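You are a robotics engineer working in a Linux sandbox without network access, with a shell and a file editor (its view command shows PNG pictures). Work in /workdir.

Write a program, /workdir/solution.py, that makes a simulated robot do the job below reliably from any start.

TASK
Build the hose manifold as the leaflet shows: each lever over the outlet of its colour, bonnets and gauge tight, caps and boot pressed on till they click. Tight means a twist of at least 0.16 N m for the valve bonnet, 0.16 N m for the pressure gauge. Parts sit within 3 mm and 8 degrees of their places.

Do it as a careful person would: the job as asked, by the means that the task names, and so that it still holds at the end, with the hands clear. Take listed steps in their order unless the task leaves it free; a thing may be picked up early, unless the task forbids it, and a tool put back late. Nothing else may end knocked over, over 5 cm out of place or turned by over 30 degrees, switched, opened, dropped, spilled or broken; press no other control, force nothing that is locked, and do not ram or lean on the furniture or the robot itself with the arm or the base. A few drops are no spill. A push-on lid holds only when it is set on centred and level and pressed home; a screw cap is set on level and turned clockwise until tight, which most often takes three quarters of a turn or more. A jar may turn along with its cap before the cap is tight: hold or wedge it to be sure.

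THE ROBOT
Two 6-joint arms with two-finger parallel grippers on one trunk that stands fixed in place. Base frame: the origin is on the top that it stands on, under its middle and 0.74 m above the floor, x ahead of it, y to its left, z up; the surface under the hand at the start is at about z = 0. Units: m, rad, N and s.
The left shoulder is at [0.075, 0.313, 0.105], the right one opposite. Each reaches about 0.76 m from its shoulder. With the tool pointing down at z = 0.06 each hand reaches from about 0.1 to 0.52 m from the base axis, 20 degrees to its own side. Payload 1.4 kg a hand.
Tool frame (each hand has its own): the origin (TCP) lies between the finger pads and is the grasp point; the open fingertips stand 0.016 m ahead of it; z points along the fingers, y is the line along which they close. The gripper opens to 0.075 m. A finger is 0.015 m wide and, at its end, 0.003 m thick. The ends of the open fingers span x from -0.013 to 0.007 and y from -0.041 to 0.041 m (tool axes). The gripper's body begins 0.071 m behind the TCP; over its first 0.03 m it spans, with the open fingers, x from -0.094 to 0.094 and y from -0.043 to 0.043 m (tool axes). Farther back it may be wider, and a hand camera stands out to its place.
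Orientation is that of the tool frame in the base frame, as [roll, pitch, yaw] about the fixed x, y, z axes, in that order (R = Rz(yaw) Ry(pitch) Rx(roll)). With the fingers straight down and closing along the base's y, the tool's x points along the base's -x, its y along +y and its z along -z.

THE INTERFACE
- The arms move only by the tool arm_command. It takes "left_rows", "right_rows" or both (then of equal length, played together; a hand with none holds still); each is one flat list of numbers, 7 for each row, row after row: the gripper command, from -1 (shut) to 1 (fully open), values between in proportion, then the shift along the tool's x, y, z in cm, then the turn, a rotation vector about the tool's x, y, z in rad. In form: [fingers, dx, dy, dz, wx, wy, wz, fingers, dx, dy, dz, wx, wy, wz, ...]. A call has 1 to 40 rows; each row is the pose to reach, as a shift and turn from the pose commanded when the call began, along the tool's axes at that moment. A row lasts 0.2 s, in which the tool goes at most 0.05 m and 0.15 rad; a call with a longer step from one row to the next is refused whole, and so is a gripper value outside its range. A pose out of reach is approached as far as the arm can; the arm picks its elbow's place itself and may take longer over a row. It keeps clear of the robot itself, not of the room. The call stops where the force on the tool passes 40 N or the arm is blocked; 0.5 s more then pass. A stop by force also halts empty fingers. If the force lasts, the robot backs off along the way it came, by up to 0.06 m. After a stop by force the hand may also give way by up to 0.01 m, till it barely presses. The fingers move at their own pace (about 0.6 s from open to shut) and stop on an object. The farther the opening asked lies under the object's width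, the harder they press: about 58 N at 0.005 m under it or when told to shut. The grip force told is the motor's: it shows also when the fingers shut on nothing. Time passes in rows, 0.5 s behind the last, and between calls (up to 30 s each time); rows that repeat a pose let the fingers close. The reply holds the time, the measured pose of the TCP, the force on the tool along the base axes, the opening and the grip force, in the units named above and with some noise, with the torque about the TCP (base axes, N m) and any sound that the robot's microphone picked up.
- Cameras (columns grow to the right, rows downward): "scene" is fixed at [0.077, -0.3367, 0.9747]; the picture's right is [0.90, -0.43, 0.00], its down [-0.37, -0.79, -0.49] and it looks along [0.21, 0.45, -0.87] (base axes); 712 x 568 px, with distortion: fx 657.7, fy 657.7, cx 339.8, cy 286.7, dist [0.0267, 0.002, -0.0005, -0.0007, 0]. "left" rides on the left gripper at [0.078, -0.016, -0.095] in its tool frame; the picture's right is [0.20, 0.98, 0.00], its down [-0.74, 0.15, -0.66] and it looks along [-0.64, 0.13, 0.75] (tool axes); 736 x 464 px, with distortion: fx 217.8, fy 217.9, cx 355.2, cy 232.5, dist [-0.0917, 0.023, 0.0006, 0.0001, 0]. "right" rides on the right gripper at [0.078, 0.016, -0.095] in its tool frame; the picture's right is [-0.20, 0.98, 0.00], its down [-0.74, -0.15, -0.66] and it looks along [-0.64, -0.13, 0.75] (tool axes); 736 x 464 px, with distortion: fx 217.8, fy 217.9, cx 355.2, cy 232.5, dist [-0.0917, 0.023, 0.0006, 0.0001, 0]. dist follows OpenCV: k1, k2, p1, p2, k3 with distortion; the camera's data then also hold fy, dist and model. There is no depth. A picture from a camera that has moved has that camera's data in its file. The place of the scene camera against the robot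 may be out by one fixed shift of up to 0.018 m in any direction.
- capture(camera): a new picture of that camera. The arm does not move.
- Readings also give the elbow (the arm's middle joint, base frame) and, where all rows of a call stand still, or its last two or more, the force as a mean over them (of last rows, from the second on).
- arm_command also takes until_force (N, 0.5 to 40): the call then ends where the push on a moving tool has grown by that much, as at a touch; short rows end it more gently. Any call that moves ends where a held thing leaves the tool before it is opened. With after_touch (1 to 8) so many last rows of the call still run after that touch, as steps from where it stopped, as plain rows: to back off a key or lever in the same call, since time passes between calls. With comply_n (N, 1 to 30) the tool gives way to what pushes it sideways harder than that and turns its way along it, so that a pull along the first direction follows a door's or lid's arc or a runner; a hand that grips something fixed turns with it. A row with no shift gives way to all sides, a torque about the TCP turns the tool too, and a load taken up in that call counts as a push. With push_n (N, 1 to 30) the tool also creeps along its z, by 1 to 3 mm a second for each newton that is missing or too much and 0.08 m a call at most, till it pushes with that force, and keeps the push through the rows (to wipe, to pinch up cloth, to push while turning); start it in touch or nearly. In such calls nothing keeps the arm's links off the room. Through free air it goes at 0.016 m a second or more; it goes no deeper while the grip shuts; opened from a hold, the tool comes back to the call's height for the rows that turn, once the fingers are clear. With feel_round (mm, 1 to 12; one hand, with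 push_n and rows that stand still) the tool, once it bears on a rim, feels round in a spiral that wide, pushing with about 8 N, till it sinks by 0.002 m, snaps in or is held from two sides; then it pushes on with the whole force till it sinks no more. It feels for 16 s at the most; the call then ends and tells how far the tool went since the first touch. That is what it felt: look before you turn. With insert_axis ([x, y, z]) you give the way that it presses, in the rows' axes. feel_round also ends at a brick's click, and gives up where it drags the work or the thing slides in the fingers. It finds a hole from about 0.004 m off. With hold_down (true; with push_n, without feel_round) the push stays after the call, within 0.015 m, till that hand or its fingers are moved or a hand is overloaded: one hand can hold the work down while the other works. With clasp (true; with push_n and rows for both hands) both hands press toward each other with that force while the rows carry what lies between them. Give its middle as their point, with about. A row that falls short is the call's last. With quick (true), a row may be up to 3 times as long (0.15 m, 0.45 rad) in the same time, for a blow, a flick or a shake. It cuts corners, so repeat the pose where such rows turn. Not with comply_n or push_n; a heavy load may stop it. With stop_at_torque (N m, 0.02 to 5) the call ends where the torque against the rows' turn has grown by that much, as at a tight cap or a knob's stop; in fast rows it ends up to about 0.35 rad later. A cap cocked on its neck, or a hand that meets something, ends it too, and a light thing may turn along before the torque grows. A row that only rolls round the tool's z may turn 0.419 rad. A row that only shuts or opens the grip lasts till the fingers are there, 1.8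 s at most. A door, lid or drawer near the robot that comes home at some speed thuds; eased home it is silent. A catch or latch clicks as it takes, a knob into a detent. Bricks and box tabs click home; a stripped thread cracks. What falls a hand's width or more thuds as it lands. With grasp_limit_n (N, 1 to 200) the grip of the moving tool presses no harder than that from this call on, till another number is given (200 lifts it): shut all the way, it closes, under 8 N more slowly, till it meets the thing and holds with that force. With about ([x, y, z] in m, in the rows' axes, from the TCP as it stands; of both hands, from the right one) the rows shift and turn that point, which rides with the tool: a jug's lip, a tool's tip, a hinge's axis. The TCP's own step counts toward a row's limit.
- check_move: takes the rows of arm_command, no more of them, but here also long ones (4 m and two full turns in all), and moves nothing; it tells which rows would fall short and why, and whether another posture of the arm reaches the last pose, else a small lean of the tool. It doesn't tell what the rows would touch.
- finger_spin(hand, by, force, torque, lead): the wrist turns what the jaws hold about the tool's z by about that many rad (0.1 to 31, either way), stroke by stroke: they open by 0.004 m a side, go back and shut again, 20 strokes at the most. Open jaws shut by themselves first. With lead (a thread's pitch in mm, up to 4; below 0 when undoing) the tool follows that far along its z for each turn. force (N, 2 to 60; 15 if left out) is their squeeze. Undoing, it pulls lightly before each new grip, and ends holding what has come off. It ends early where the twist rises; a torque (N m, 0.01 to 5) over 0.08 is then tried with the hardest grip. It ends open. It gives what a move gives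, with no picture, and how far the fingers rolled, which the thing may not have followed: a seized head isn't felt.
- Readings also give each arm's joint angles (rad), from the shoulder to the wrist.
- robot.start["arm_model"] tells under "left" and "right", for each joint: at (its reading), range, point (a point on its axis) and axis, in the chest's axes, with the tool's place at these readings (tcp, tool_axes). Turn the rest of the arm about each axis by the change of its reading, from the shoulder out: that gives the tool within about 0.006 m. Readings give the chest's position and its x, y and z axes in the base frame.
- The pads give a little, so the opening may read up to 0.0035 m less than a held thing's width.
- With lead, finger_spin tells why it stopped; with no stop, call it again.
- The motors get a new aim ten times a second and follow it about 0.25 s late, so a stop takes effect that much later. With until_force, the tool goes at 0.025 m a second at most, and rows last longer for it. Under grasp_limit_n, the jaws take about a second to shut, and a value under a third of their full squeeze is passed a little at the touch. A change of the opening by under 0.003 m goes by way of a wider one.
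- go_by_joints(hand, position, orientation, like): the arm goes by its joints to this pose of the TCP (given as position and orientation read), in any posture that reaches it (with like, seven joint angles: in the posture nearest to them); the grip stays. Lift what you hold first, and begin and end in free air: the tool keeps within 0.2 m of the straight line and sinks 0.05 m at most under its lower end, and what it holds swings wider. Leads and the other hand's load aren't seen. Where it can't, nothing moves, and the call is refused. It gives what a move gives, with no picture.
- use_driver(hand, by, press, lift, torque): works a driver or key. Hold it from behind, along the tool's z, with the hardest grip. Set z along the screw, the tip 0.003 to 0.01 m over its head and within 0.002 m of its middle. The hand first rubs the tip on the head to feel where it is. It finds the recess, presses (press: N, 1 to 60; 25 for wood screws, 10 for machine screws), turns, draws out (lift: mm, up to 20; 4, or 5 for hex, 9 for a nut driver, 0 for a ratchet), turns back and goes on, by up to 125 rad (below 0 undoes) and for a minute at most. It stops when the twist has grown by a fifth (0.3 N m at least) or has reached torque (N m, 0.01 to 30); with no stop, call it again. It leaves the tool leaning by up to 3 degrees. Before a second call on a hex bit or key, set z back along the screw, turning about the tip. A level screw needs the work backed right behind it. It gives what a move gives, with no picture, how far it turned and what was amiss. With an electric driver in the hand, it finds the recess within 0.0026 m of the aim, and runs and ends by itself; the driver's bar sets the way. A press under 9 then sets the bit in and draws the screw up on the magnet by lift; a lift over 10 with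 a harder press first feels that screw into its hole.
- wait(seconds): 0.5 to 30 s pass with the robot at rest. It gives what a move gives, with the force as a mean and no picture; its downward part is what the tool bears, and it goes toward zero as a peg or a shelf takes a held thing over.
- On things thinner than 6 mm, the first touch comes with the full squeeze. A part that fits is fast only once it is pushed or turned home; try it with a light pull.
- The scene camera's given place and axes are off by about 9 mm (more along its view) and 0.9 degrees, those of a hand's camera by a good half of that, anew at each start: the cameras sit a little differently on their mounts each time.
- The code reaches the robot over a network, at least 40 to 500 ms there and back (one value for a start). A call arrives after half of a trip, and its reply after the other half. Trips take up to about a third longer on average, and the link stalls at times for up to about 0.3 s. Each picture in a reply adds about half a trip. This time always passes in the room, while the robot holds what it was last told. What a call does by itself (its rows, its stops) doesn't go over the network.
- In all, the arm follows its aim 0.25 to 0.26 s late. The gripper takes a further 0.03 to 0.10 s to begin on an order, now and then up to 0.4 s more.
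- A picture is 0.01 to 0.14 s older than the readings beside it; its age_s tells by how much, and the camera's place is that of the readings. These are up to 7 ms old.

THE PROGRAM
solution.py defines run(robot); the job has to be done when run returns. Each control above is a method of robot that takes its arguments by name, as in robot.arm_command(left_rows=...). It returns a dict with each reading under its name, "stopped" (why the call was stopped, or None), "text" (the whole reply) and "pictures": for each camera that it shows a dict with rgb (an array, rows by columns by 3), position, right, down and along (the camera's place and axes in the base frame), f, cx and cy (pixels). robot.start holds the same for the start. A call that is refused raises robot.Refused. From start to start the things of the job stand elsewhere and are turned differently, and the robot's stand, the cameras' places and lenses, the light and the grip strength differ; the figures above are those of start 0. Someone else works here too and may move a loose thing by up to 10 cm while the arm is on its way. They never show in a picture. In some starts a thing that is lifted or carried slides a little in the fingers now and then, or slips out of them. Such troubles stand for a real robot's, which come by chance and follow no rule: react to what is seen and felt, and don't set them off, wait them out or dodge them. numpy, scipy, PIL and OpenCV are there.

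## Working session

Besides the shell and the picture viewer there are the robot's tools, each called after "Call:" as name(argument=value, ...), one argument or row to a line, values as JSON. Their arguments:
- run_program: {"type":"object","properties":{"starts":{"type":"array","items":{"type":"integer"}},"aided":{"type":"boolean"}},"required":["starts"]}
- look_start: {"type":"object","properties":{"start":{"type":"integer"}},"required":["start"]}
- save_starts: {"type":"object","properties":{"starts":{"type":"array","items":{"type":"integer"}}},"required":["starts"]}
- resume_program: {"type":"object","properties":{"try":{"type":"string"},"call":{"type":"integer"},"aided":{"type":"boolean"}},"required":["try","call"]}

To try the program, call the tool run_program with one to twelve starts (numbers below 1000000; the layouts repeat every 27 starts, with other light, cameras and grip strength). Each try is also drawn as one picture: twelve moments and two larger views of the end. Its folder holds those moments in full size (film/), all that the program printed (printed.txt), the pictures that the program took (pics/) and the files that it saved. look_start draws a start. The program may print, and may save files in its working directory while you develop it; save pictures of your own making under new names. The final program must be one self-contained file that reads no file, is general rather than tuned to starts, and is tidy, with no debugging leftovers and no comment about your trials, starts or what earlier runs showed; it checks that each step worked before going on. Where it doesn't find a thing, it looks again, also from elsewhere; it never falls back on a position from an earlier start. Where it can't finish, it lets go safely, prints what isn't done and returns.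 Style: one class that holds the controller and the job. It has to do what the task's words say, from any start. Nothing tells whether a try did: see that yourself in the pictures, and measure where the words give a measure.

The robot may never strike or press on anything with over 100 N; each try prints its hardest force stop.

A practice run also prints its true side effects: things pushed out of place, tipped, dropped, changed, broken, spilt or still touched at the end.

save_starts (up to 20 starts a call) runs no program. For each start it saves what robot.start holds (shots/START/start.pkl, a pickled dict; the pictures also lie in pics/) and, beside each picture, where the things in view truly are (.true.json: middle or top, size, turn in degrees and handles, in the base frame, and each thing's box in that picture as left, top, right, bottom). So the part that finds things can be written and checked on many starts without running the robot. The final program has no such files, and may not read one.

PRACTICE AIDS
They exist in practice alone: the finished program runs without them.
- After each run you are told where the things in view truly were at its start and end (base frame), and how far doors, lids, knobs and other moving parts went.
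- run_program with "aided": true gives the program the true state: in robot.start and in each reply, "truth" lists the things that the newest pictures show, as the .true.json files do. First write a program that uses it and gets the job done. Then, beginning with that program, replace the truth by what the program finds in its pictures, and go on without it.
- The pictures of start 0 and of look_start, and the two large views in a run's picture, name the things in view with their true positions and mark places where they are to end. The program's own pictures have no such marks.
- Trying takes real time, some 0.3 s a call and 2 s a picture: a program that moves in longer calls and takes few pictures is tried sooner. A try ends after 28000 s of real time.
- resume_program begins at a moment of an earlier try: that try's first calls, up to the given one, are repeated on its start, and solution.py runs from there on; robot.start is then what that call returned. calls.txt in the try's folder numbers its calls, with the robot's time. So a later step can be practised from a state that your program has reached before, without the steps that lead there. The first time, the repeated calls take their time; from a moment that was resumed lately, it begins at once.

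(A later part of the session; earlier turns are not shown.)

```bash
cd /workdir; sed -n 1,350p src/e_job.py
```

```text
    # ---------------------------------------------------------------- the survey

    def tour(self, arm):
        """Pictures of the arm's side of the table."""
        views = []
        for heading, reach, height, tilt, roll in LOOKOUTS[arm.name]:
            goal = hand_pose(arm.base + polar(rad(heading), reach) + UP * height, rad(heading), rad(tilt))
            goal = goal @ upright((0, 0, 0), -rad(roll))
            if views:
                self.follow(arm, self.joint_path(arm, self.swing(arm, self.tip(arm), goal)))
            else:
                self.fly(arm, goal, WIDEST)
            views.append(self.look(arm))
        return views

    def survey(self):
        """Calibrates the arms, and finds the manifold and the parts."""
        self.park(self.left)
        self.park(self.right)
        views = []
        for arm in (self.right, self.left):
            views += self.tour(arm)
            arm.tip_pixels = self.fingertip_pixels([view for view in views if view.arm is arm])
        self.marks = self.map_table(views)
        self.find_body(views)
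        self.find_leaflet(views)
        for thing in self.marks:
            thing.support = sum(s.score ** 2 for s in thing.sightings if self.lies_free(s))
        for thing in sorted(self.marks, key=lambda t: -t.support):
            if thing.support > 0.45 and all(norm((thing.middle - other.middle)[:2]) > 0.022 for other in self.things):
                self.things.append(thing)
        for view in views:
            view.image = view.colours = view.open = None
        self.say("errors", *[a.errors[k:k + 6] for a in self.arms for k in (0, 6)]) #D
        self.say("body", self.body[:3, 3], np.degrees(bearing(self.body[:3, 0])), [v.name for v in self.valves]) #D
        self.say("things", " | ".join(k + " " + " ".join("%.1f%s" % (t.support, "L" * int(t.frame[2, 2] < .9)) for t in self.things if t.kind == k) for k in SHAPES)) #D

    def find_body(self, views):
        """Finds the manifold from its seats and port, and reads the colours of its outlets."""
        places = np.array([(0, PITCH, 0), (0, 0, 0), (0, -PITCH, 0), PORT])
        kinds = ("seat", "seat", "seat", "port")

        def matches(body):
            return [(place, t) for place, kind in zip(places, kinds) for t in self.marks
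                    if t.kind == kind and norm((carry(body, place) - t.middle)[:2]) < 0.007]

        marks = [t for t in self.marks if t.kind in kinds]
        bodies = [upright(one.middle * [1, 1, 0], bearing(other.middle - one.middle) - bearing(places[j] - places[i]))
                  @ pose(-places[i]) for one, other in permutations(marks, 2) for i, j in permutations(range(4), 2)
                  if (one.kind, other.kind) == (kinds[i], kinds[j])]
        found = max(map(matches, bodies), key=lambda pairs: sum(t.support ** 0.5 for _, t in pairs), default=[])
        if len(found) < 3:
            raise Trouble("the manifold is not in sight")
        model, seen = np.array([p for p, _ in found]), np.array([t.middle * [1, 1, 0] for _, t in found])
        one, other = model - model.mean(0), seen - seen.mean(0)
        self.body = upright(seen.mean(0), np.arctan2(np.cross(one, other)[:, 2].sum(), (one * other).sum())) @ pose(-model.mean(0))
        band = np.array([(x, 22 * np.sin(a), 30 + 22 * np.cos(a)) for x in (-49, -45, -41) for a in (-0.6, 0, 0.6)]) * MM
        names, votes = ("green", "yellow", "blue"), np.zeros((3, 3))
        for view, (index, place) in product(views, enumerate(places[:3])):
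            points = carry(self.body, place + band)
            if unit(carry(inv(view.pose), points))[:, 2].min() > 0.55:
                pixels = project(view, points)
                colours = value_at(view.colours, pixels)[value_at(view.open, pixels)]
                votes[index] += [(colours == colour).sum() for colour in (GREEN, BRASS, BLUE)]
        self.say("votes", votes.tolist()) #D
        order = max(permutations(range(3)), key=lambda order: votes[range(3), order].sum())
        *self.valves, self.port = (Record(name=name, frame=self.body @ pose(place), solids=SHAPES[kind], done=[],
                                          heading=0.0)
                                   for name, place, kind in zip([*(names[i] for i in order), "port"], places, kinds))

    def find_leaflet(self, views):
        """Finds the foot of the leaflet behind the manifold, which shows as a straight step from grey to white."""
        ahead, aside = self.body[0, 3] + np.arange(0.08, 0.3, 0.002), self.body[1, 3] + np.arange(-0.45, 0.45, 0.005)
        spots = np.stack(np.meshgrid(ahead, aside, [0], indexing="ij"), -1).reshape(-1, 3)
        total = count = 0
        for view in views:
            pixels, eye = project(view, spots), view.pose[:3, 3]
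            shows = value_at(view.open, pixels) & (unit(carry(inv(view.pose), spots))[:, 2] > 0.45)
            shows = (shows & (cast(self.fixtures(), eye, spots - eye)[0] > 1)).reshape(len(ahead), -1)
            light = np.log(value_at(view.image, pixels).mean(1) + 1).reshape(len(ahead), -1)
            both = shows[6:] & shows[:-6]
            total, count = total + both * np.clip(light[6:] - light[:-6], -0.25, 0.25), count + both
        width = round(2 * LEAFLET[0].half[1] / 0.005)
        steps = cv2.blur(total / np.maximum(count, 1), (width, 3), borderType=cv2.BORDER_CONSTANT)
        row, column = np.unravel_index(steps.argmax(), steps.shape)
        self.say("leaflet", np.array([ahead[row + 3], aside[column]]), "%.2f" % steps.max()) #D
        self.leaflet = placed(LEAFLET, pose((ahead[row + 3], aside[column], 0)))

    def fixtures(self):
        stations = [s for station in (*self.valves, self.port) for s in placed(station.solids, station.frame)]
        return placed(BODY, self.body) + stations + self.leaflet

    def obstacles(self, arm, near, but=None, reach=0.17):
        """The solids round a place that an arm has to keep clear of."""
        solids = [s for thing in without(self.things, but) for s in placed(SHAPES[thing.kind], thing.frame)]
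        solids += self.fixtures() + ROBOT + placed(ARM_BASE, pose(without(self.arms, arm)[0].base))
        return [s for s in solids if norm((s.frame[:3, 3] - near)[:2]) < reach + norm(s.half)]

    def obstacles_round(self, station):
        foot = station.frame[:3, 3]
        return [s for s in self.obstacles(self.left, foot) if norm((s.frame[:3, 3] - foot)[:2]) > 0.03]

    # ---------------------------------------------------------------- planning

    def room_for(self, arm, hand, opening, obstacles, rise=0.012):
        """How much room the hand has in a pose, which counts as little when the arm is nearly stretched.

        It is below zero if the hand can't get there, or can't rise from there."""
        finger = FINGER_POINTS + [0, opening / 2, 0]
        local = np.vstack([finger, finger * [1, -1, 1], PALM_POINTS])
        points = carry(hand, local)
        room = min(clearance(obstacles, points).min(), points[local[:, 2] < -0.05, 2].min() + 0.004)
        q = self.joints_for(arm, hand) if room > 0 else None
        if q is None or self.joints_for(arm, moved(hand, UP * rise), q) is None:
            return -1
        return min(room, 0.035 * (q[2] - ELBOW_STRAIGHT) ** 2)

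    def near_base(self, arm, hand):
        fingertips, camera = (norm((frame[:3, 3] - arm.base)[:2]) for frame in (hand, hand @ arm.mount))
        return fingertips < 0.19 or camera < 0.11

    def clears_itself(self, arm, hand):
        """Whether the robot finds that the arm gets to a pose without meeting its own base."""
        try:
            path = self.route(arm, hand)
            answer = self.robot.check_move(**self.rows_for(arm, path[::-(len(path) // 30 + 1)][::-1]))["text"]
        except (Trouble, self.robot.Refused):
            return False
        self.say("      check", answer[:150]) #D
        return "robot's body" not in answer

    def opening_for(self, kind):
        return min(PARTS[kind].width + 0.022, WIDEST)

    def holding(self, in_hand, foot, heading):
        """The hand's pose that holds a thing upright with its foot there."""
        return upright(foot, heading) @ inv(in_hand)

    def can_mount(self, kind, in_hand, station, heading):
        part, foot = PARTS[kind], station.frame[:3, 3]
        obstacles = self.obstacles_round(station)
        low = max(part.home, 0.075 - part.grip)
        hand = self.holding(in_hand, foot + UP * low, heading)
        return self.room_for(self.left, hand, self.opening_for(kind), obstacles, top_of(station.solids) + 0.01 - low) > 0.008

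    def mounting_heading(self, kind, in_hand, station):
        """Which way a part, held like this, should point as it is mounted; None if it can't be mounted so."""
        inward = bearing(self.left.base - station.frame[:3, 3])
        headings = [station.heading] if "lever" in kind else inward + rad([0, 12, -12, 24, -24, 36, -36])
        return next((heading for heading in headings if self.can_mount(kind, in_hand, station, heading)), None)

    def lever_heading(self, kind, valve):
        """The way nearest to its outlet in which a lever can be set on."""
        outlet, inward = bearing(-self.body[:3, 0]), bearing(self.left.base - valve.frame[:3, 3])
        for heading in outlet + np.sign(wrap(inward - outlet)) * rad(np.arange(0, 66, 8)):
            if abs(wrap(heading - inward)) < rad(62) and self.can_mount(
                    kind, inv(hand_pose(UP * 0.003, np.pi, rad(26))), valve, heading):
                return heading
        raise DeadEnd(f"the {valve.name} valve is out of reach")

    def grasps(self, thing):
        """The ways of gripping a thing, the handiest first."""
        kind, lean, found = thing.kind, thing.frame[:3, 2], []
        for arm in self.arms:
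            outward, reach = bearing(thing.middle - arm.base), norm((thing.middle - arm.base)[:2])
            if reach > 0.78 or arm.side * outward < rad(-95):
                continue
            handiest, weight = (outward + arm.side * rad(30), 0.5) if reach < 0.17 else (outward, 0.12)
            if "lever" in kind:
                heading = bearing(thing.frame[:3, 0])
                ways = [(heading + np.pi, 0, 0)] + [(heading + flip + rad(skew), rad(skew), 0.055)
                                                   for flip in (0, np.pi) for skew in range(-48, 49, 12)]
            elif lean[2] < 0.95:
                ways = [(bearing(lean) + flip, 0, 0) for flip in (0, np.pi)]
            else:
                ways = [(outward + rad(offset), 0, 0) for offset in range(-105, 106, 15)]
            lowest = -44 if lean[2] < 0.95 else -20 if reach < 0.17 else 7
            for (yaw, skew, along), tilt in product(ways, range(lowest, 70 if reach > 0.5 else 47, 3)):
                grasp = Record(thing=thing, arm=arm, yaw=yaw, tilt=rad(tilt), skew=skew, along=along,
                               opening=min(self.opening_for(kind) + 0.03 * abs(skew), WIDEST))
                in_hand = tilt + np.degrees(np.arcsin(np.clip(lean @ polar(yaw), -1, 1)))
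                grasp.direct = arm is self.left and not along and 0 <= in_hand <= 31
                grasp.cost = (abs((in_hand if grasp.direct else tilt) - PARTS[kind].tilt) + 0.4 * abs(np.degrees(skew))
                              + weight * abs(np.degrees(wrap(yaw - handiest))) + RELAY_COST * (not grasp.direct))
                found.append(grasp)
        return sorted(found, key=lambda grasp: grasp.cost)

    def grasp_poses(self, grasp, frame):
        """The hand's pose for a grasp of a thing at frame, and that thing's pose in the shut hand."""
        kind, height = grasp.thing.kind, PARTS[grasp.thing.kind].grip
        above = (height == 0) * 0.009 * abs(np.sin(grasp.tilt)) - 0.005 * norm(frame[:2, 2])
        hand = hand_pose(carry(frame, (grasp.along, 0, height)) + UP * above, grasp.yaw, grasp.tilt)
        if "lever" in kind:
            heading = grasp.yaw + np.round((bearing(frame[:3, 0]) - grasp.yaw) / np.pi) * np.pi
            return hand, inv(hand) @ upright(carry(frame, (grasp.along, 0, 0)), heading) @ pose((-grasp.along, 0, 0))
        across = unit(np.cross(-hand[:3, 1], frame[:3, 2]))
        return hand, inv(hand) @ pose(frame[:3, 3], np.c_[across, np.cross(frame[:3, 2], across), frame[:3, 2]])

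    def plan(self, thing, station):
        """The best grasp from which a thing can be mounted, or put down in a better place."""
        obstacles = {arm.name: self.obstacles(arm, thing.middle, but=thing) for arm in self.arms}
        best, headings, questions = None, {}, [0, 0]
        for grasp in self.grasps(thing):
            if best and grasp.cost > best.cost:
                break
            arm, (hand, in_hand) = grasp.arm, self.grasp_poses(grasp, thing.frame)
            room = self.room_for(arm, hand, grasp.opening, obstacles[arm.name])
            if room < 0.001:
                continue
            if grasp.direct and grasp.tilt not in headings:
                headings[grasp.tilt] = self.mounting_heading(thing.kind, in_hand, station)
            heading = headings[grasp.tilt] if grasp.direct else None
            if heading is None and all(carry(stance @ inv(in_hand), PALM_POINTS)[:, 2].min() < 0 for stance in stances(thing.kind)):
                continue
            cost = grasp.cost + 2000 * max(0.012 - room, 0) + 8000 * max(0.004 - room, 0)
            cost += 2 * RELAY_COST * (grasp.direct and heading is None)
            if best and cost >= best.cost:
                continue
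            if self.near_base(arm, hand):
                questions[grasp.direct] += 1
                if questions[grasp.direct] > 20 or not self.clears_itself(arm, hand):
                    continue
            best = Record(**{**vars(grasp), "cost": cost, "room": room, "heading": heading})
        return best

    def free_place(self, arm):
        """The pose in which to put the held thing down, so that the left hand can take it well."""
        kind, in_hand = arm.held.kind, arm.held.frame
        spots = np.array([(x, y, 0.0) for x in np.arange(0.1, 0.5, 0.02) for y in np.arange(-0.14, 0.7, 0.02)])
        free = clearance(self.obstacles(arm, spots.mean(0), reach=1), spots)
        reach, own = (norm(spots - a.base, axis=1) for a in (self.left, arm))
        costs = 600 * np.maximum(0.075 - free, 0) + 60 * abs(reach - 0.33) + 150 * np.maximum(own - 0.38, 0)
        costs += 1000 * np.maximum(0.23 - np.minimum(reach, own), 0)
        facing = (self.left if "lever" in kind else arm).base
        places = [(costs[i] + 0.1 * abs(offset) + 30 * (stance[2, 2] < 0.95),
                   upright(spots[i], bearing(facing - spots[i]) + rad(offset)) @ stance)
                  for i in np.argsort(costs)[:60] for offset in range(-180, 180, 15) for stance in stances(kind)
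                  if carry(stance @ inv(in_hand), PALM_POINTS)[:, 2].min() > 0]
        for _, frame in sorted(places, key=lambda place: place[0]):
            spot, hand = frame[:3, 3], frame @ inv(in_hand)
            if frame[:3, 2] @ unit(spot - self.left.base) < -0.05:
                continue
            obstacles, points = self.obstacles(arm, spot), edges_of(placed(SHAPES[kind], frame), spot + UP, 0.01)[0]
            if (clearance(obstacles, points).min() > 0.012 and self.room_for(arm, hand, self.opening_for(kind), obstacles) > 0.004
                    and (not self.near_base(arm, hand) or self.clears_itself(arm, hand))):
                return frame
        raise Trouble(f"there is no room to put the {kind} down")

    # ---------------------------------------------------------------- taking and putting down

    def fetch(self, kind, station):
        """Gets a part into the left hand, held so that it can be mounted; returns which way it should point then."""
        searched = False
        for _ in range(8):
            wanted = 1 if station is self.port or "lever" in kind else sum(kind not in v.done for v in self.valves)
            things = sorted((t for t in self.things if t.kind == kind), key=lambda t: -t.support)[:wanted]
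            grasp = min(filter(None, (self.plan(thing, station) for thing in things)), key=lambda g: g.cost, default=None)
            if not searched and (grasp is None or len(things) < wanted):
                self.search(kind)
                searched = True
            elif grasp is None:
                raise DeadEnd(f"no {kind} is within reach")
            elif self.pick(grasp):
                if grasp.heading is not None:
                    return grasp.heading
                self.put_down(grasp.arm)
        raise Trouble(f"the {kind} could not be picked up")

    def search(self, kind):
        """Looks over the whole table again for the things of a kind."""
        self.say("search", kind) #D
        self.things = [t for t in self.things if t.kind != kind]
        for arm in self.arms:
            for view in self.tour(arm):
                self.update_map(view)

    def pick(self, grasp):
        """Picks a thing up; False if it isn't where it was."""
        arm, thing, part = grasp.arm, grasp.thing, PARTS[grasp.thing.kind]
        self.say("pick", thing.kind, arm.name, thing.middle, "yaw %.0f tilt %.0f skew %.0f" % tuple(np.degrees([wrap(grasp.yaw - bearing(thing.middle - arm.base)), grasp.tilt, grasp.skew])), "room %.0f" % (1000 * grasp.room), "direct" if grasp.heading is not None else "relay") #D
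        axis = 0 if "lever" in thing.kind else 2
        for _ in range(2):
            planned = thing.frame
            self.fly(arm, moved(self.grasp_poses(grasp, planned)[0], UP * 0.085), grasp.opening)
            if not self.sees(self.look(arm), thing):
                self.say("   not seen") #D
                self.things = without(self.things, thing)
                return False
            thing.frame = frame = self.resting_frame(thing.sightings[-1])
            thing.middle = carry(frame, middle_of(thing.kind))
            self.say("   look1", (frame - planned)[:3, 3], "%.2f" % thing.sightings[-1].score) #D
            if norm((frame - planned)[:3, 3]) > 0.012 or frame[:3, axis] @ planned[:3, axis] < np.cos(rad(12)):
                return False
            if "lever" in thing.kind:
                grasp.yaw += wrap(bearing(frame[:3, 0]) - bearing(planned[:3, 0]))
            hand = self.grasp_poses(grasp, frame)[0]
            if self.room_for(arm, hand, grasp.opening, self.obstacles(arm, thing.middle, but=thing)) < min(0.001, grasp.room / 4):
                self.say("   no room") #D
                return False
            self.glide(arm, moved(hand, UP * 0.016), rest=2)
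            if self.sees(self.look(arm), thing):
                break
            self.say("   look2 failed") #D
        sighting = thing.sightings[-1]
        self.say("   look2", (self.resting_frame(sighting) - frame)[:3, 3], "%.2f" % sighting.score, "depth z %.1f" % (1000 * sighting.frame[2, 3])) #D
        table = 0.8 * np.clip(carry(sighting.frame, middle_of(thing.kind))[2] - thing.middle[2], -0.006, 0.006)
        hand, in_hand = self.grasp_poses(grasp, self.resting_frame(sighting, table))
        if part.grip:
            self.steer(arm, hand[:3, 3], 0.001, height_tolerance=0.0012)
        for _ in range(0 if part.grip else 2):
            self.steer(arm, hand[:3, 3] - self.dip_drift(arm, 0.007), 0.001, height_tolerance=0.002)
            self.touch_down(arm)
            arm.touches.append(Record(q=arm.q, slope=None))
            hand, in_hand = self.grasp_poses(grasp, self.resting_frame(sighting, self.tip_height(arm)))
            self.say("   TOUCH %s %.1f" % (arm.name, 1000 * self.tip_height(arm)), "r %.2f" % norm((hand[:3, 3] - arm.base)[:2]), (hand - self.tip(arm))[:3, 3]) #D
            if norm((hand - self.tip(arm))[:2, 3]) < 0.003:
                break
        in_hand = inv(self.tip(arm)) @ hand @ in_hand
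        in_hand[1, 3] -= carry(in_hand, (grasp.along, 0, part.grip))[1]
        self.grip(arm, thing.kind, in_hand, HANDLE_WIDTH if grasp.along else part.width)
        self.things = [other for other in self.things if norm(other.middle - thing.middle) > 0.02]
        self.glide(arm, moved(self.tip(arm), UP * 0.03), rest=2)
        self.see_held(self.look(arm), depth=0.0015 if part.grip else 0.0004)
        return True

    def sees(self, view, thing):
        return any(shown is thing for shown in self.update_map(view, thing.middle))

    def grip(self, arm, kind, in_hand, width):
        self.rest(arm, 0)
        self.say("   width", arm.width, in_hand[:3, 3]) #D
        if not -0.001 < arm.width - width < 0.002:
            self.rest(arm, self.opening_for(kind))
            raise Trouble(f"the fingers did not get hold of the {kind}")
        arm.held = Record(kind=kind, frame=in_hand, width=arm.width)

    def let_go(self, arm, opening):
        arm.held = None
        self.rest(arm, opening)

    def put_down(self, arm):
        kind, frame = arm.held.kind, self.free_place(arm)
        self.say("put down", kind, frame[:3, 3], "%.0f" % np.degrees(wrap(bearing(frame[:3, 0]) - bearing(self.left.base - frame[:3, 3]))), frame[:3, 2]) #D
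        self.fly(arm, moved(frame, UP * 0.03) @ inv(arm.held.frame))
        self.see_held(self.look(arm))
        self.glide(arm, moved(frame, UP * 0.008) @ inv(arm.held.frame), 0.008)
        self.touch_down(arm)
        self.enter_thing(kind, moved(frame, (self.tip(arm) @ arm.held.frame - frame)[:3, 3] * [1, 1, 0]), 10)
        self.let_go(arm, self.opening_for(kind))
```

```bash
cd /workdir; sed -n 351,700p src/e_job.py
```

```text
        self.glide(arm, moved(self.tip(arm), UP * 0.05))

    # ---------------------------------------------------------------- mounting

    def see_held(self, view, depth=0.0, blockers=()):
        """Fits the held thing anew. Its distance from the camera shows badly, so unless it has slid in the
        fingers, that changes only by about depth."""
        held, tip = view.arm.held, self.tip(view.arm)
        frame, solids, heading = tip @ held.frame, shape_of(held.kind), 0.03 * ("lever" in held.kind)
        ray = unit(frame[:3, 3] - view.pose[:3, 3])
        across = unit(np.cross(ray, UP))
        options = dict(blockers=blockers, axes=np.c_[across, np.cross(ray, across), ray])
        near, score = fit(view, solids, frame, [0.001, 0.001, depth, 0.02, 0.02, heading], 4, **options)
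        if score < 0.6:
            slid, better = fit(view, solids, frame, [0.001, 0.005, 0.004, 0.1, 0.1, heading], 16, **options)
            if better > score + 0.15:
                near, score = slid, better
                self.say("    SLID") #D
        self.say("    held %.2f" % score, (inv(tip) @ near)[:3, 3], "axis", near[:2, 2]) #D
        self.show(view, solids, near, blockers) #D
        if score > 0.4:
            held.frame = inv(tip) @ near

    def see_station(self, view, station, blockers, search=5):
        frame, score = fit(view, station.solids, station.frame, [0.002, 0.002, 0, 0, 0, 0], search, blockers)
        self.show(view, station.solids, frame, blockers) #D
        self.say("    station %.2f" % score, (frame - station.frame)[:3, 3]) #D
        if score > 0.35:
            station.frame = frame

    def aim_at(self, station, search=5):
        """Looks at the held thing and at its place."""
        arm, view = self.left, self.look(self.left)
        self.see_held(view, blockers=placed(station.solids, station.frame))
        self.see_station(view, station, placed(SHAPES[arm.held.kind], self.tip(arm) @ arm.held.frame), search)

    def held_foot(self):
        return carry(self.tip(self.left), self.left.held.frame[:3, 3])

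    def lower_to(self, station, height, heading):
        self.glide(self.left, self.holding(self.left.held.frame, station.frame[:3, 3] + UP * height, heading), 0.005)

    def lifts_off(self, height):
        """Lifts the held part's foot to about this height; False if something holds it down."""
        arm = self.left
        self.dip(arm, self.held_foot()[2] - height)
        if self.held_foot()[2] > height - 0.0035:
            return True
        rise = -self.dip(arm, self.held_foot()[2] - height - 0.007)
        self.say("    pull %.1f" % (1000 * rise), self.reply["left_wrist_force"]) #D
        self.rest(arm)
        return rise > 0.003

    def slide_held(self, rise):
        """Moves the estimate of the held part along the camera's line of sight, so that it comes higher by rise."""
        arm, tip = self.left, self.tip(self.left)
        ray = self.held_foot() - (tip @ arm.mount)[:3, 3]
        arm.held.frame = inv(tip) @ moved(tip @ arm.held.frame, ray / ray[2] * rise)

    def pass_edge(self, station, edge):
        """Works the held part's foot down past an edge, peck by peck, till it is through or its thread has caught.

        Where the part first stops on the edge, that tells how far from the camera it truly is."""
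        arm, part = self.left, PARTS[self.left.held.kind]
        ahead, threaded = polar(bearing(-self.tip(arm)[:3, 0])), part.turns and edge == part.edges[-1]
        stop = None
        for attempt, (along, across) in enumerate(SEARCH + [(None, None)]):
            if self.held_foot()[2] < edge + 0.003 and not self.lifts_off(edge + 0.006) and threaded:
                return
            if along is None:
                raise Trouble(f"the {arm.held.kind} would not go on")
            if attempt and edge == part.edges[0] and (attempt == 1 or stop > edge):
                self.slide_held(np.clip(edge - 0.0006 - stop, -0.003, 0.003))
            if attempt in (0, 1, 5):
                self.aim_at(station)
            goal = station.frame[:3, 3] + UP * edge + (along * ahead + across * np.cross(UP, ahead)) * MM
            self.steer(arm, goal - self.dip_drift(arm, 0.004), 0.0004, arm.held.frame[:3, 3])
            self.dip(arm, self.held_foot()[2] - edge + 0.01, rows=4)
            stop = self.held_foot()[2]
            self.say("   peck %s %.0f" % (arm.held.kind, edge * 1000), attempt, (along, across), self.held_foot() - station.frame[:3, 3] - UP * edge, "lag", (arm.aim - arm.q)[1:2]) #D
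            if self.fast or not threaded and stop < edge - min(0.005, 0.6 * (edge - part.home)):
                return

    def bring(self, station, heading):
        """Brings the held part over its station."""
        arm, top = self.left, top_of(station.solids)
        self.fly(arm, self.holding(arm.held.frame, station.frame[:3, 3] + UP * (top + 0.014), heading))
        self.aim_at(station, search=8)
        if (self.tip(arm) @ arm.held.frame)[2, 2] < np.cos(rad(2.5)):
            self.lower_to(station, top + 0.009, heading)
        self.steer(arm, station.frame[:3, 3] + UP * (top + 0.007), 0.001, arm.held.frame[:3, 3], 0.002)

    def set_on(self, station, heading):
        """Works the held part down onto its station."""
        part = PARTS[self.left.held.kind]
        for edge in part.edges:
            if self.held_foot()[2] > edge + 0.014:
                self.lower_to(station, edge + 0.005, heading)
            if self.held_foot()[2] > edge - 0.006:
                self.pass_edge(station, edge)
        low = max(part.home, 0.08 - part.grip) + 0.002 * part.turns
        for _ in range(3):
            if self.held_foot()[2] > low + 0.004:
                self.lower_to(station, low, heading)
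                self.say("    lowered", self.held_foot() - station.frame[:3, 3]) #D

    def screw(self, station, kind, free_turns):
        """Turns the part on a station clockwise, stroke by stroke, till it is tight; briskly for its free turns."""
        arm, part, opening = self.left, PARTS[kind], self.opening_for(kind) - 0.006
        obstacles, height = self.obstacles_round(station), self.held_foot()[2]
        sink = (height - part.home) / (2 * np.pi * part.turns)
        outward, turned = bearing(station.frame[:3, 3] - arm.base), 0.0
        self.let_go(arm, opening)

        def hand(angle, tilt):
            above = max(height - sink * turned, part.home) + part.grip
            return hand_pose(station.frame[:3, 3] + UP * above, outward + angle, tilt)

        def angle_now():
            return wrap(bearing(-self.tip(arm)[:3, 0]) - outward)

        def strokes(first, last, step):
            return self.joint_path(arm, [hand(a, tilt) for a in np.linspace(first, last, int(abs(last - first) / step) + 2)[1:]])

        def stroke_end(side, tilt):
            blocked = (a for a in rad(np.arange(20, 61, 5)) if self.room_for(arm, hand(side * a, tilt), opening, obstacles, 0.004) < 0.006)
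            return side * (next(blocked, rad(65)) - rad(5))

        tilt = max(rad([12, 17, 22, 27, 32]), key=lambda t: stroke_end(1, t) - stroke_end(-1, t) - t)
        most, least = stroke_end(1, tilt), stroke_end(-1, tilt)
        self.say("screw", kind, np.degrees(tilt), np.degrees(most), np.degrees(least)) #D
        self.glide(arm, hand(angle_now(), tilt), rest=0)
        while turned < 2 * np.pi * (part.turns + 1.5):
            self.follow(arm, strokes(angle_now(), most, 0.125), opening, rest=1)
            self.steer(arm, hand(most, tilt)[:3, 3], 0.002, height_tolerance=0.002, tries=2)
            self.rest(arm, 0)
            if abs(arm.width - part.width) > 0.004:
                raise Trouble(f"the fingers lost the {kind}")
            start = angle_now()
            step = 0.12 if turned + start - least < 2 * np.pi * free_turns else 0.07
            if not self.follow(arm, strokes(start, least, step), rest=0, stop_at_torque=0.25) or self.twist() > 0.3:
                stop = angle_now()
                for extra in rad(np.arange(2, 13, 2)):
                    self.follow(arm, self.joint_path(arm, [hand(stop - extra, tilt)]))
                    self.say("    more %.2f" % self.twist(), "%.1f" % np.degrees(stop - angle_now())) #D
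                    if self.twist() > 0.55:
                        self.say("   tight after %.2f turns" % ((turned + start - angle_now()) / 2 / np.pi)) #D
                        self.fast = True
                        return self.rest(arm)
            turned += max(start - angle_now(), 0.2)
            self.say("   stroke %.2f" % (turned / 2 / np.pi), "%.2f" % self.twist(), self.tip(arm)[:3, 3] - hand(least, tilt)[:3, 3]) #D
            self.rest(arm, opening)
        raise Trouble(f"the {kind} does not tighten")

    def twist(self):
        return self.reply["left_torque"][2]

    def click_home(self, kind):
        point = carry(self.left.held.frame, (0, 0, PARTS[kind].grip))
        for force in (8, 13, 18, 23, 28):
            if not self.fast:
                self.press(self.left, force, point)
        if not self.fast:
            raise Trouble(f"the {kind} did not click")

    def square_plug(self, valve, heading):
        """Turns a plug till its flats lie along heading, as the width of a grip on them tells."""
        arm, place = self.left, valve.frame[:3, 3] + UP * 0.101
        tilt = next((t for t in rad(np.arange(8, 40, 3)) if all(self.joints_for(
            arm, hand_pose(place + UP * 0.01, heading + np.pi + a, t)) is not None for a in (-0.25, 0.25))), rad(40))
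        way = -np.sign(wrap(heading - bearing(arm.base - place))) or 1

        def hand(angle, above=0.0):
            return hand_pose(valve.frame[:3, 3] + UP * (0.101 + above), heading + np.pi + angle, tilt)

        self.fly(arm, hand(0, 0.035), 0.03)
        self.see_station(self.look(arm), valve, (), 8)
        self.glide(arm, hand(0), 0.01)
        for _ in range(10):
            self.steer(arm, hand(0)[:3, 3], 0.001, tries=4)
            self.rest(arm, 0)
            self.say("   flats", arm.width) #D
            self.truth("plug") #D
            if arm.width < 0.0074:
                self.rest(arm, 0.03)
                return
            self.glide(arm, hand(way * rad(26)))
            self.rest(arm, 0.03)
            self.glide(arm, hand(0), rest=2)
        raise Trouble("a plug would not turn")

    def swing_lever(self, valve, angle):
        """Pushes a lever, which points off its outlet by angle, round with the shut fingertips."""
        arm, outlet, side = self.left, bearing(-self.body[:3, 0]), np.sign(angle)

        def hand(angle, gap=0.0, height=0.093):
            place = carry(upright(valve.frame[:3, 3], outlet + angle), (0.056, side * (0.0173 + gap), height))
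            return hand_pose(place, bearing(place - arm.base), rad(12))

        self.say("   swing %.1f" % np.degrees(angle)) #D
        self.fly(arm, hand(angle, 0.007, 0.13), 0)
        self.glide(arm, hand(angle, 0.007), 0.01)
        self.follow(arm, self.joint_path(arm, [hand(a) for a in np.linspace(angle, side * 0.03, int(abs(angle) / 0.07) + 3)]))
        self.steer(arm, hand(0)[:3, 3], 0.001, height_tolerance=0.003, tries=3)
        self.glide(arm, hand(0, 0.006, 0.1), 0.005)
        self.glide(arm, hand(0, 0.006, 0.13))
        valve.heading = outlet

    def fit_on(self, view, station, kind):
        """How clearly a picture shows a part on a station, and where."""
        solids, home, fixed, found = shape_of(kind), PARTS[kind].home, self.fixtures(), []
        self.see_station(view, station, placed(solids, upright(station.frame[:3, 3] + UP * home, station.heading)))
        own = placed(station.solids, station.frame)
        for height in np.arange(home, top_of(station.solids) + 0.003, 0.009):
            frame, edges = fit(view, solids, upright(station.frame[:3, 3] + UP * height, station.heading),
                               [0.0004, 0.0004, 0.004, 0, 0, 0.1 * ("lever" in kind)], 6, own)
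            found.append((edges * colour_match(view, solids, frame, own + fixed[:1])[0], frame))
        score, frame = max(found, key=lambda f: f[0])
        self.show(view, solids, frame, own) #D
        self.say("  CHECK", kind, "%.2f" % score, frame[:3, 3] - station.frame[:3, 3] - UP * home, "heading %.1f" % np.degrees(wrap(bearing(frame[:3, 0]) - station.heading)), "fast" * self.fast, " ".join("%.2f" % f[0] for f in found)) #D
        return score, frame

    def seen_on(self, station, kind):
        """Where a part stands on a station; None if it isn't there, seen from two sides."""
        arm, foot = self.left, station.frame[:3, 3]
        for aside in (0, rad(35)):
            if aside or norm(self.tip(arm)[:2, 3] - foot[:2]) > 0.03 or self.tip(arm)[2, 3] < 0.11:
                self.fly(arm, hand_pose(foot + UP * TRAVEL_HEIGHT, bearing(foot - arm.base) + aside, rad(10)), WIDEST)
            score, frame = self.fit_on(self.look(arm), station, kind)
            self.truth(kind.split()[-1]) #D
            if score > 0.25:
                return frame
        return None

    def take_again(self, station, kind, frame):
        """Grips a part that stands on its station but isn't home; returns which way it points."""
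        arm, part, foot = self.left, PARTS[kind], frame[:3, 3]
        for tilt in rad(np.arange(11, 33, 3)):
            in_hand = inv(hand_pose(UP * max(part.grip, 0.003), np.pi, tilt))
            heading = self.mounting_heading(kind, in_hand, station)
            if heading is not None:
                hand = self.holding(in_hand, foot, heading)
                self.fly(arm, moved(hand, UP * 0.04), self.opening_for(kind))
                self.glide(arm, hand, 0.01)
                self.steer(arm, hand[:3, 3], 0.001)
                self.grip(arm, kind, in_hand, part.width)
                self.see_held(self.look(arm), 0.0015, placed(station.solids, station.frame))
                return heading
        raise Trouble(f"the {kind} is out of reach")

    # ---------------------------------------------------------------- the job

    def mount(self, kind, station, frame):
        """Puts a part in its place. If it already stands on its station, frame tells where."""
        arm, part = self.left, PARTS[kind]
        if frame is None:
            self.fast = False
            if "lever" in kind:
                station.heading = self.lever_heading(kind, station)
                self.square_plug(station, station.heading)
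            heading = self.fetch(kind, station)
            self.bring(station, heading)
        else:
            heading = self.take_again(station, kind, frame)
        self.set_on(station, heading)
        if part.turns:
            self.screw(station, kind, part.turns - 0.4 if frame is None else 0)
        if part.clicks:
            self.click_home(kind)
        self.let_go(arm, self.opening_for(kind))
        self.glide(arm, moved(self.tip(arm), UP * 0.045), 0.01)

    def free_hands(self):
        """Lifts the hands clear after a mishap, and puts down what they hold."""
        for arm in self.arms:
            try:
                if not arm.held and arm.opening == 0:
                    self.rest(arm, min(arm.width + 0.02, WIDEST))
                self.glide(arm, moved(self.tip(arm), UP * max(0.135 - self.tip(arm)[2, 3], 0)), 0.008)
                if arm.held:
                    self.put_down(arm)
            except (Trouble, self.robot.Refused) as trouble:
                print(f"{arm.name} hand: {trouble}")
                self.say("TROUBLE freeing", trouble) #D

    def install(self, kind, station):
        """Mounts a part, again and again till it is seen to sit right."""
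        part, frame, outlet = PARTS[kind], None, bearing(-self.body[:3, 0])
        for _ in range(7):
            try:
                if "lever" in kind and frame is not None and frame[2, 3] < part.home + 0.006:
                    self.swing_lever(station, wrap(bearing(frame[:3, 0]) - outlet))
                else:
                    self.mount(kind, station, frame)
            except (Trouble, self.robot.Refused) as trouble:
                print(f"{kind}: {trouble}")
                self.say("TROUBLE", trouble) #D
                self.free_hands()
            frame = self.seen_on(station, kind)
            if frame is None or frame[2, 3] > part.home + 0.006 or ((part.turns or part.clicks) and not self.fast):
                continue
            if "lever" not in kind or abs(wrap(bearing(frame[:3, 0]) - outlet)) < rad(3):
                station.solids = station.solids + placed(shape_of(kind), upright(UP * part.home, np.pi))
                station.done.append(kind)
                return
        raise DeadEnd(f"the {kind} could not be mounted")

    def steps(self):
        """The leaflet's steps in their order, the farthest valve first."""
        valves = sorted(self.valves, key=lambda valve: -norm(valve.frame[:3, 3] - self.left.base))
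        return [*product(("plug", "ring", "bonnet"), valves), ("gauge", self.port), ("boot", self.port),
                *product(["collar"], valves), *((valve.name + " lever", valve) for valve in valves), *product(["cap"], valves)]

    def build(self):
        """Does the job, or as much of it as can be done in order, and leaves the hands clear."""
        steps = None
        try:
            self.survey()
            steps = self.steps()
            while steps:
                self.install(*steps[0])
                steps.pop(0)
            print("The manifold is built.")
        except (Trouble, DeadEnd, self.robot.Refused) as trouble:
            left = "all of the job" if steps is None else ", ".join(f"{kind} ({station.name})" for kind, station in steps)
            print(f"Stopped, as {trouble}. Not done: {left}.")
            self.free_hands()
        for arm in self.arms:
            try:
                self.park(arm)
            except (Trouble, self.robot.Refused) as trouble:
                print(f"{arm.name} hand: {trouble}")


def run(robot):
    ManifoldBuilder(robot).build()
```

```bash
cd /workdir; cat rec.py t7.py t9.py off.py ed.py seg.sh sh.py lay.py; cat solution.py | head -30
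```

```text
import pickle,numpy as np,cv2,glob,os,sys,time
np.set_printoptions(precision=4,suppress=True,linewidth=200)
class Rec:
    """Proxy that logs every call (pictures without pixels)."""
    def __init__(s,robot): s.r=robot; s.start=robot.start; s.Refused=robot.Refused; s.log=[('start',{},s.strip(robot.start))]; s.lags=[]
    def strip(s,r): return {k:({c:{a:b for a,b in p.items() if a!='rgb'} for c,p in v.items()} if k=='pictures' else v) for k,v in r.items()}
    def __getattr__(s,name):
        def f(**kw):
            r=getattr(s.r,name)(**kw); s.log.append((name,kw,s.strip(r))); return r
        return f
    def save(s): pickle.dump(s.log,open('log.pkl','wb')); pickle.dump(s.lags,open('lags.pkl','wb'))
def rundir(run):
    """'-' = newest, '12.5' = call 12 start 5, '-.5' = newest call, start 5"""
    run=str(run); n,_,k=run.partition('.')
    if n=='-': n=sorted(glob.glob('/workdir/runs/*'))[-1].split('/')[-1][:3]
    return sorted(glob.glob(f'/workdir/runs/{int(n):03d}_*'+(f'start{k}' if k else '')))[0]
def load(run):
    d=rundir(run); L=pickle.load(open(d+'/log.pkl','rb')); F=sorted(glob.glob(d+'/pics/*.png'),key=lambda f:int(os.path.basename(f).split('_')[0]))
    F=F[len(F)-sum(len(r.get('pictures') or {}) for n,k,r in L[1:]):]; i=0
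    for name,kw,r in L:
        for c,p in (r.get('pictures') or {}).items():
            if name=='start': p['file']=d+f'/pics/000_{c}.png'
            else: p['file']=F[i]; i+=1
    return L
def pixels(p):
    if 'rgb' not in p: p['rgb']=np.ascontiguousarray(cv2.imread(p['file'])[...,::-1])
    return p
def mont(ims,out='/workdir/v/a.png',cols=2,labels=None,scale=1):
    ims=[cv2.resize(np.ascontiguousarray(i[...,::-1]),None,fx=scale,fy=scale,interpolation=cv2.INTER_CUBIC if scale>1 else cv2.INTER_AREA) for i in ims]
    H=max(i.shape[0] for i in ims);W=max(i.shape[1] for i in ims)
    ims=[cv2.copyMakeBorder(i,0,H-i.shape[0],0,W-i.shape[1],0) for i in ims]
    for k,i in enumerate(ims): cv2.putText(i,str(labels[k] if labels else k),(4,14),0,0.45,(0,255,255),1)
    ims+=[ims[0]*0]*(-len(ims)%cols)
    cv2.imwrite(out,np.vstack([np.hstack(ims[k:k+cols]) for k in range(0,len(ims),cols)]))
def devclass(Base):
    import main
    class D(Base):
        def say(s,*a):
            f=lambda x: '['+' '.join('%.1f'%(1000*k) for k in x)+']' if isinstance(x,np.ndarray) else '%.4g'%x if isinstance(x,float) else str(x)
            print(len(s.robot.log)+s.__dict__.get('base',0)-1,*map(f,a),file=OUT,flush=True)
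        def show(s,view,solids,frame,blockers=()):
            SHOW.append((len(s.robot.log)-1,main.outline(view,solids,frame,blockers)[1].astype(np.float32)))
        def keep(s,tag):
            for v in s.shots: v.image=v.colours=v.open=None
            d={k:v for k,v in s.__dict__.items() if k!='robot'}; d['base']=len(s.robot.log)+s.__dict__.get('base',0)-1
            pickle.dump(d,open(f'state_{tag}.pkl','wb')); s.say('== checkpoint',tag)
        def truth(s,name):
            T=[t for t in s.robot.log[-1][2].get('truth') or [] if name in t['name']]; p=s.tip(s.left)[:3,3]
            if T: t=min(T,key=lambda t:np.linalg.norm(t['centre']-p)); s.say('    TRUTH',name,t['centre'],t.get('yaw'),t.get('tilt'),t['foot_top_z'])
    return D
SHOW=[]; OUT=None
def start(robot,state=None):
    global OUT
    import main
    OUT=open('out.txt','w'); robot=Rec(robot); D=devclass(main.ManifoldBuilder)
    if state is None: return D(robot)
    b=D.__new__(D); b.__dict__.update(pickle.load(open(rundir(state[0])+f'/state_{state[1]}.pkl','rb'))); b.robot=robot; robot.log[0][1]['base']=b.base; return b
def finish(b):
    b.robot.save(); pickle.dump(SHOW,open('show.pkl','wb'))
def whole(robot,state=None,only=None,limit=1500):
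    """The job, going on with the other stations after a failure, with a checkpoint after each step."""
    import main,traceback,shutil
    b=start(robot,state); shutil.copy(main.__file__,'main_copy.txt'); failed=[]; t0=time.time()
    try:
        if state is None: b.survey(); b.keep('survey')
        for kind,st in b.steps():
            if kind in st.done or st.name in failed: continue
            if only and not only(kind,st): continue
            if len(b.robot.log)>limit: b.say('LIMIT'); break
            b.say('=====',kind,st.name,'t=%.0f real=%.0f'%(b.reply['time'],time.time()-t0))
            try: b.install(kind,st); b.keep(kind.split()[-1]+'_'+st.name)
            except (main.Trouble,main.DeadEnd) as e: b.say('FAILED',kind,st.name,e); failed.append(st.name)
            finish(b)
        for a in b.arms: b.park(a)
        b.say('END',failed,'t=%.0f real=%.0f'%(b.reply['time'],time.time()-t0))
    except Exception: b.say('CRASH',traceback.format_exc())
    finally: finish(b)
"""offline surveys -> v/sv_K.pkl"""
from off import *
NM={'gland ring':'ring','valve bonnet':'bonnet','spacer collar':'collar','stem cap':'cap','valve plug':'plug'}
RUN={k:'12.%d'%k for k in (0,1,2,3,4,5,6,7,10,11,15,19)}; RUN.update({k:'33.%d'%k for k in (8,9,12,13,14,16,17,18,20,21,22,23)}); RUN.update({k:'34.%d'%k for k in (24,25,26)}); RUN.update({k:'31.%d'%k for k in (0,1,2,3,5,6)})
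def views(k):
    L=pickle.load(open(rundir(RUN[k])+'/log.pkl','rb')); C=[i for i,x in enumerate(L) if x[0]=='capture'][:22 if RUN[k][:2]=='12' else 23]
    d=rundir(RUN[k]); F=sorted(glob.glob(d+'/pics/*.png'),key=lambda f:int(os.path.basename(f).split('_')[0])); F=[f for f in F if not os.path.basename(f).startswith('000_')]
    for i,f in zip(C,F): list(L[i][2]['pictures'].values())[0]['file']=f
    b=ManifoldBuilder(Fake(L)); b.L=L; b.say=b.show=lambda *a:0
    return b,[view(b,i) for i in C]
def survey(k,say=False):
    b,V=views(k)
    b.say=lambda *a: print(k,*a,end=' ') if a[0]=='leaflet' else 0
    b.park=lambda a:0; b.tour=lambda a:[v for v in V if v.arm is a]; b.survey(); return b,V
def save(b,k):
    for v in b.shots: v.image=v.colours=v.open=None
    pickle.dump({n:v for n,v in b.__dict__.items() if n not in('robot','L','say','show','park','tour','reply')},open(f'/workdir/v/sv_{k}.pkl','wb'))
def loaded(k):
    b=ManifoldBuilder.__new__(ManifoldBuilder); b.__dict__.update(pickle.load(open(f'/workdir/v/sv_{k}.pkl','rb'))); b.say=b.show=lambda *a:0; return b
if __name__=='__main__':
  for k in map(int,sys.argv[1:]):
    t=time.time(); b,V=survey(k); T=b.things
    tr={(NM[x['name']],*x['centre'][:2]) for v in V for x in v.truth or [] if x['name'] in NM}
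    E=[norm(min((t.middle[:2]-x[1:] for t in T if t.kind==x[0]),key=norm,default=1)) for x in tr]
    print('%.0fs'%(time.time()-t),'err',(np.sort(E)*1000).round(1)[[len(E)//2,-2,-1]],' | '.join(k[:3]+' '+' '.join('%.1f%s'%(t.support,'L%.0f'%np.degrees(np.arccos(t.frame[2,2])) if t.frame[2,2]<.9 else '') for t in T if t.kind==k) for k in SHAPES if k not in('seat','port')),flush=True)
    save(b,k)
from t7 import *
def full(k):
    b=loaded(k); b0,V=views(k)
    for v,w in zip(b.shots,V): v.image,v.colours,v.open=w.image,w.colours,w.open
    return b
if __name__=='__main__':
  ims=[]
  for k in map(int,sys.argv[1:]):
    b=full(k); X,Y=np.meshgrid(np.arange(0.8,0.4,-0.002),np.arange(0.7,-0.3,-0.002),indexing='ij'); P=np.stack([X,Y,0*X],-1).reshape(-1,3); S=[]
    for v in b.shots:
        px=project(v,P); eye=v.pose[:3,3]; ok=value_at(v.open,px)&(unit(carry(inv(v.pose),P))[:,2]>0.45)&(cast(b.fixtures(),eye,P-eye)[0]>1)
        c=value_at(v.image,px).astype(float); c[~ok]=np.nan; S.append(c)
    im=np.nan_to_num(np.nanmedian(S,0)).reshape(*X.shape,3).astype(np.uint8); ims.append(im)
  mont(ims,cols=3,labels=sys.argv[1:])
from main import *
from rec import *
class Fake:
    def __init__(s,L): s.L=L; s.start=L[0][2]; s.i=0
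    def capture(s,camera): r=s.L[s.i][2]; pixels(r['pictures'][camera]); return r
def builder(run):
    L=load(run); b=ManifoldBuilder(Fake(L)); b.L=L; b.say=b.show=lambda *a:0; return b
def view(b,i):
    name,kw,r=b.L[i]; a=b.left if kw['camera']=='left' else b.right
    m=next(x[2] for x in b.L[i::-1] if 'left_width' in x[2]); a.aim=np.array(m[a.name+'_joint angles'])[JOINTS]; b.note(a,m)
    b.robot.i=i; v=b.look(a); v.i=i; v.truth=r.get('truth'); return v
def caps(b): return [i for i,x in enumerate(b.L) if x[0]=='capture']
def draw(v,items,sc=1,roi=None,mask=False):
    im=v.image.copy()
    if mask: im[~v.open]=im[~v.open]*0.5+[0,60,60]
    if roi is not None:
        x,y,w,h=[int(k) for k in roi]; x=int(np.clip(x,0,736-w));y=int(np.clip(y,0,464-h)); im=im[y:y+h,x:x+w]
    else: x=y=0
    im=cv2.resize(im,None,fx=sc,fy=sc,interpolation=cv2.INTER_CUBIC).clip(0,255).astype(np.uint8)
    for it in items:
        px=outline(v,it[0],it[1],it[3] if len(it)>3 else ())[1]
        for p in px: cv2.circle(im,tuple(int(k) for k in np.round(((p-[x,y]+.5)*sc-.5)*16)),8,(255,0,255) if len(it)<4 else (0,255,255),-1,cv2.LINE_AA,4)
        if len(it)>2 and it[2] and len(px): cv2.putText(im,it[2],tuple(int(k) for k in ((px.max(0)-[x,y])*sc)),0,0.4,(0,0,255),1)
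    return im
PAL=np.array([(128,128,128),(255,0,0),(220,170,0),(0,200,0),(0,0,255),(0,0,0),(255,255,255)],np.uint8)
def resumed(run,state):
    L=load(run); b=ManifoldBuilder.__new__(ManifoldBuilder); b.__dict__.update(pickle.load(open(rundir(state[0])+f'/state_{state[1]}.pkl','rb')))
    b.robot=Fake(L); b.L=L; b.say=b.show=lambda *a:0; return b
def ed(name,*pairs):
    import glob
    p=glob.glob(f'/workdir/src/{name}_*.py')[0]; s=open(p).read()
    for a,b in zip(pairs[::2],pairs[1::2]):
        assert s.count(a)==1,(s.count(a),a)
        s=s.replace(a,b)
    open(p,'w').write(s)
def cut(name,first,last,new):
    """replace from the start of first up to (not including) last"""
    import glob
    p=glob.glob(f'/workdir/src/{name}_*.py')[0]; s=open(p).read()
    assert s.count(first)==1,(s.count(first),first)
    i=s.index(first); j=len(s) if last is None else s.index(last,i+1)
    open(p,'w').write(s[:i]+new+s[j:])
#!/bin/sh
# seg.sh RUN.START from to [grep -v pattern]
r=$(printf %03d ${1%.*}); awk -v a=$2 -v b=$3 '$1>=a && $1<=b' runs/${r}_start${1#*.}/out.txt | grep -vE "${4:-^$}" | sed -E 's/ +/ /g'
"""sh.py RUN 'expr over capture numbers (default all with overlays)' [half] [cols] [full]"""
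from rec import *
L=load(sys.argv[1]); S=pickle.load(open(rundir(sys.argv[1])+'/show.pkl','rb')); C=[i for i,x in enumerate(L) if x[0]=='capture']
base=L[0][1].get('base',0); A=sorted({i+base for i,_ in S}); CC=[c+base for c in C]
K=eval(sys.argv[2]) if len(sys.argv)>2 else A; h=int(sys.argv[3]) if len(sys.argv)>3 else 70; cols=int(sys.argv[4]) if len(sys.argv)>4 else 5; ims=[]
K=[min(C,key=lambda c:abs(c+base-k)) for k in K]
for i in K:
    im=pixels(list(L[i][2]['pictures'].values())[0])['rgb']; P=[p for j,p in S if j==i and len(p)]
    if h==0: x=y=0; sc=1400/cols/736
    else:
        c=(P[0].max(0)+P[0].min(0))/2 if P else (360,195); x=int(np.clip(c[0]-h,0,736-2*h)); y=int(np.clip(c[1]-h,0,464-2*h)); im=im[y:y+2*h,x:x+2*h]; sc=700/cols/h
    im=cv2.resize(im,None,fx=sc,fy=sc,interpolation=cv2.INTER_CUBIC)
    for k,px in enumerate(P):
        for p in px: cv2.circle(im,tuple(int(k) for k in np.round(((p-[x,y]+.5)*sc-.5)*16)),6,[(255,0,255),(0,255,255),(0,255,0)][k%3],-1,cv2.LINE_AA,4)
    ims.append(im)
mont(ims,cols=cols,labels=[k+base for k in K])
import json,glob,numpy as np,cv2
def things(k):
    T={}
    for f in glob.glob(f'/workdir/shots/{k}/pics/*.true.json')+glob.glob(f'/workdir/runs/012_start{k}/pics/*.true.json'):
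        for t in json.load(open(f))['things']: T[(t['name'],round(t['centre'][0],2),round(t['centre'][1],2))]=t
    return list(T.values())
if __name__=='__main__':
    ims=[]
    for k in range(27):
        im=np.full((200,300,3),255,np.uint8); P=lambda x,y:(int(190-y*220),int(190-x*230))
        for b in (0.3,-0.3):
            cv2.circle(im,P(0.06,b),4,(0,0,0),-1); cv2.circle(im,P(0.06,b),int(.55*225),(200,200,200),1)
        for t in things(k):
            x,y,z=t['centre']; n=t['name']; c={'valve plug':(0,140,255),'gland ring':(200,200,0),'valve bonnet':(0,200,200),'spacer collar':(0,0,0),'stem cap':(0,0,255),'valve lever':(0,160,0)}.get(n,(255,0,255))
            if n in('valve lever','manifold body'):
                a=np.radians(t['yaw']); u=np.array([np.cos(a),np.sin(a)])*t['size'][0]/2; v=np.array([-np.sin(a),np.cos(a)])*t['size'][1]/2
                cv2.polylines(im,[np.array([P(*(np.array([x,y])+i*u+j*v)) for i,j in((1,1),(1,-1),(-1,-1),(-1,1))])],True,c)
                if n=='manifold body': cv2.line(im,P(x,y),P(*(np.array([x,y])-v)),c)
            else: cv2.circle(im,P(x,y),max(2,int(t['size'][0]*112)),c,-1)
        cv2.putText(im,str(k),(3,14),0,0.5,(0,0,0)); cv2.rectangle(im,(0,0),(299,199),(0,0,0)); ims.append(im)
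    ims+=[ims[0]*0]*3
    cv2.imwrite('v/a.png',np.vstack([np.hstack(ims[i:i+5]) for i in range(0,30,5)]))
    print({t['name'] for k in range(27) for t in things(k)})
    print([(k,[ (t['centre'][:2],t['yaw']) for t in things(k) if t['name']=='manifold body'][:1]) for k in range(27)])
import sys; sys.path.insert(0,'/workdir')
from main import *
import rec
def run(robot):
    b=rec.start(robot)
    try:
        b.park(b.left); b.park(b.right)
        for arm in (b.right,b.left): b.tour(arm)
    finally: rec.finish(b)
```

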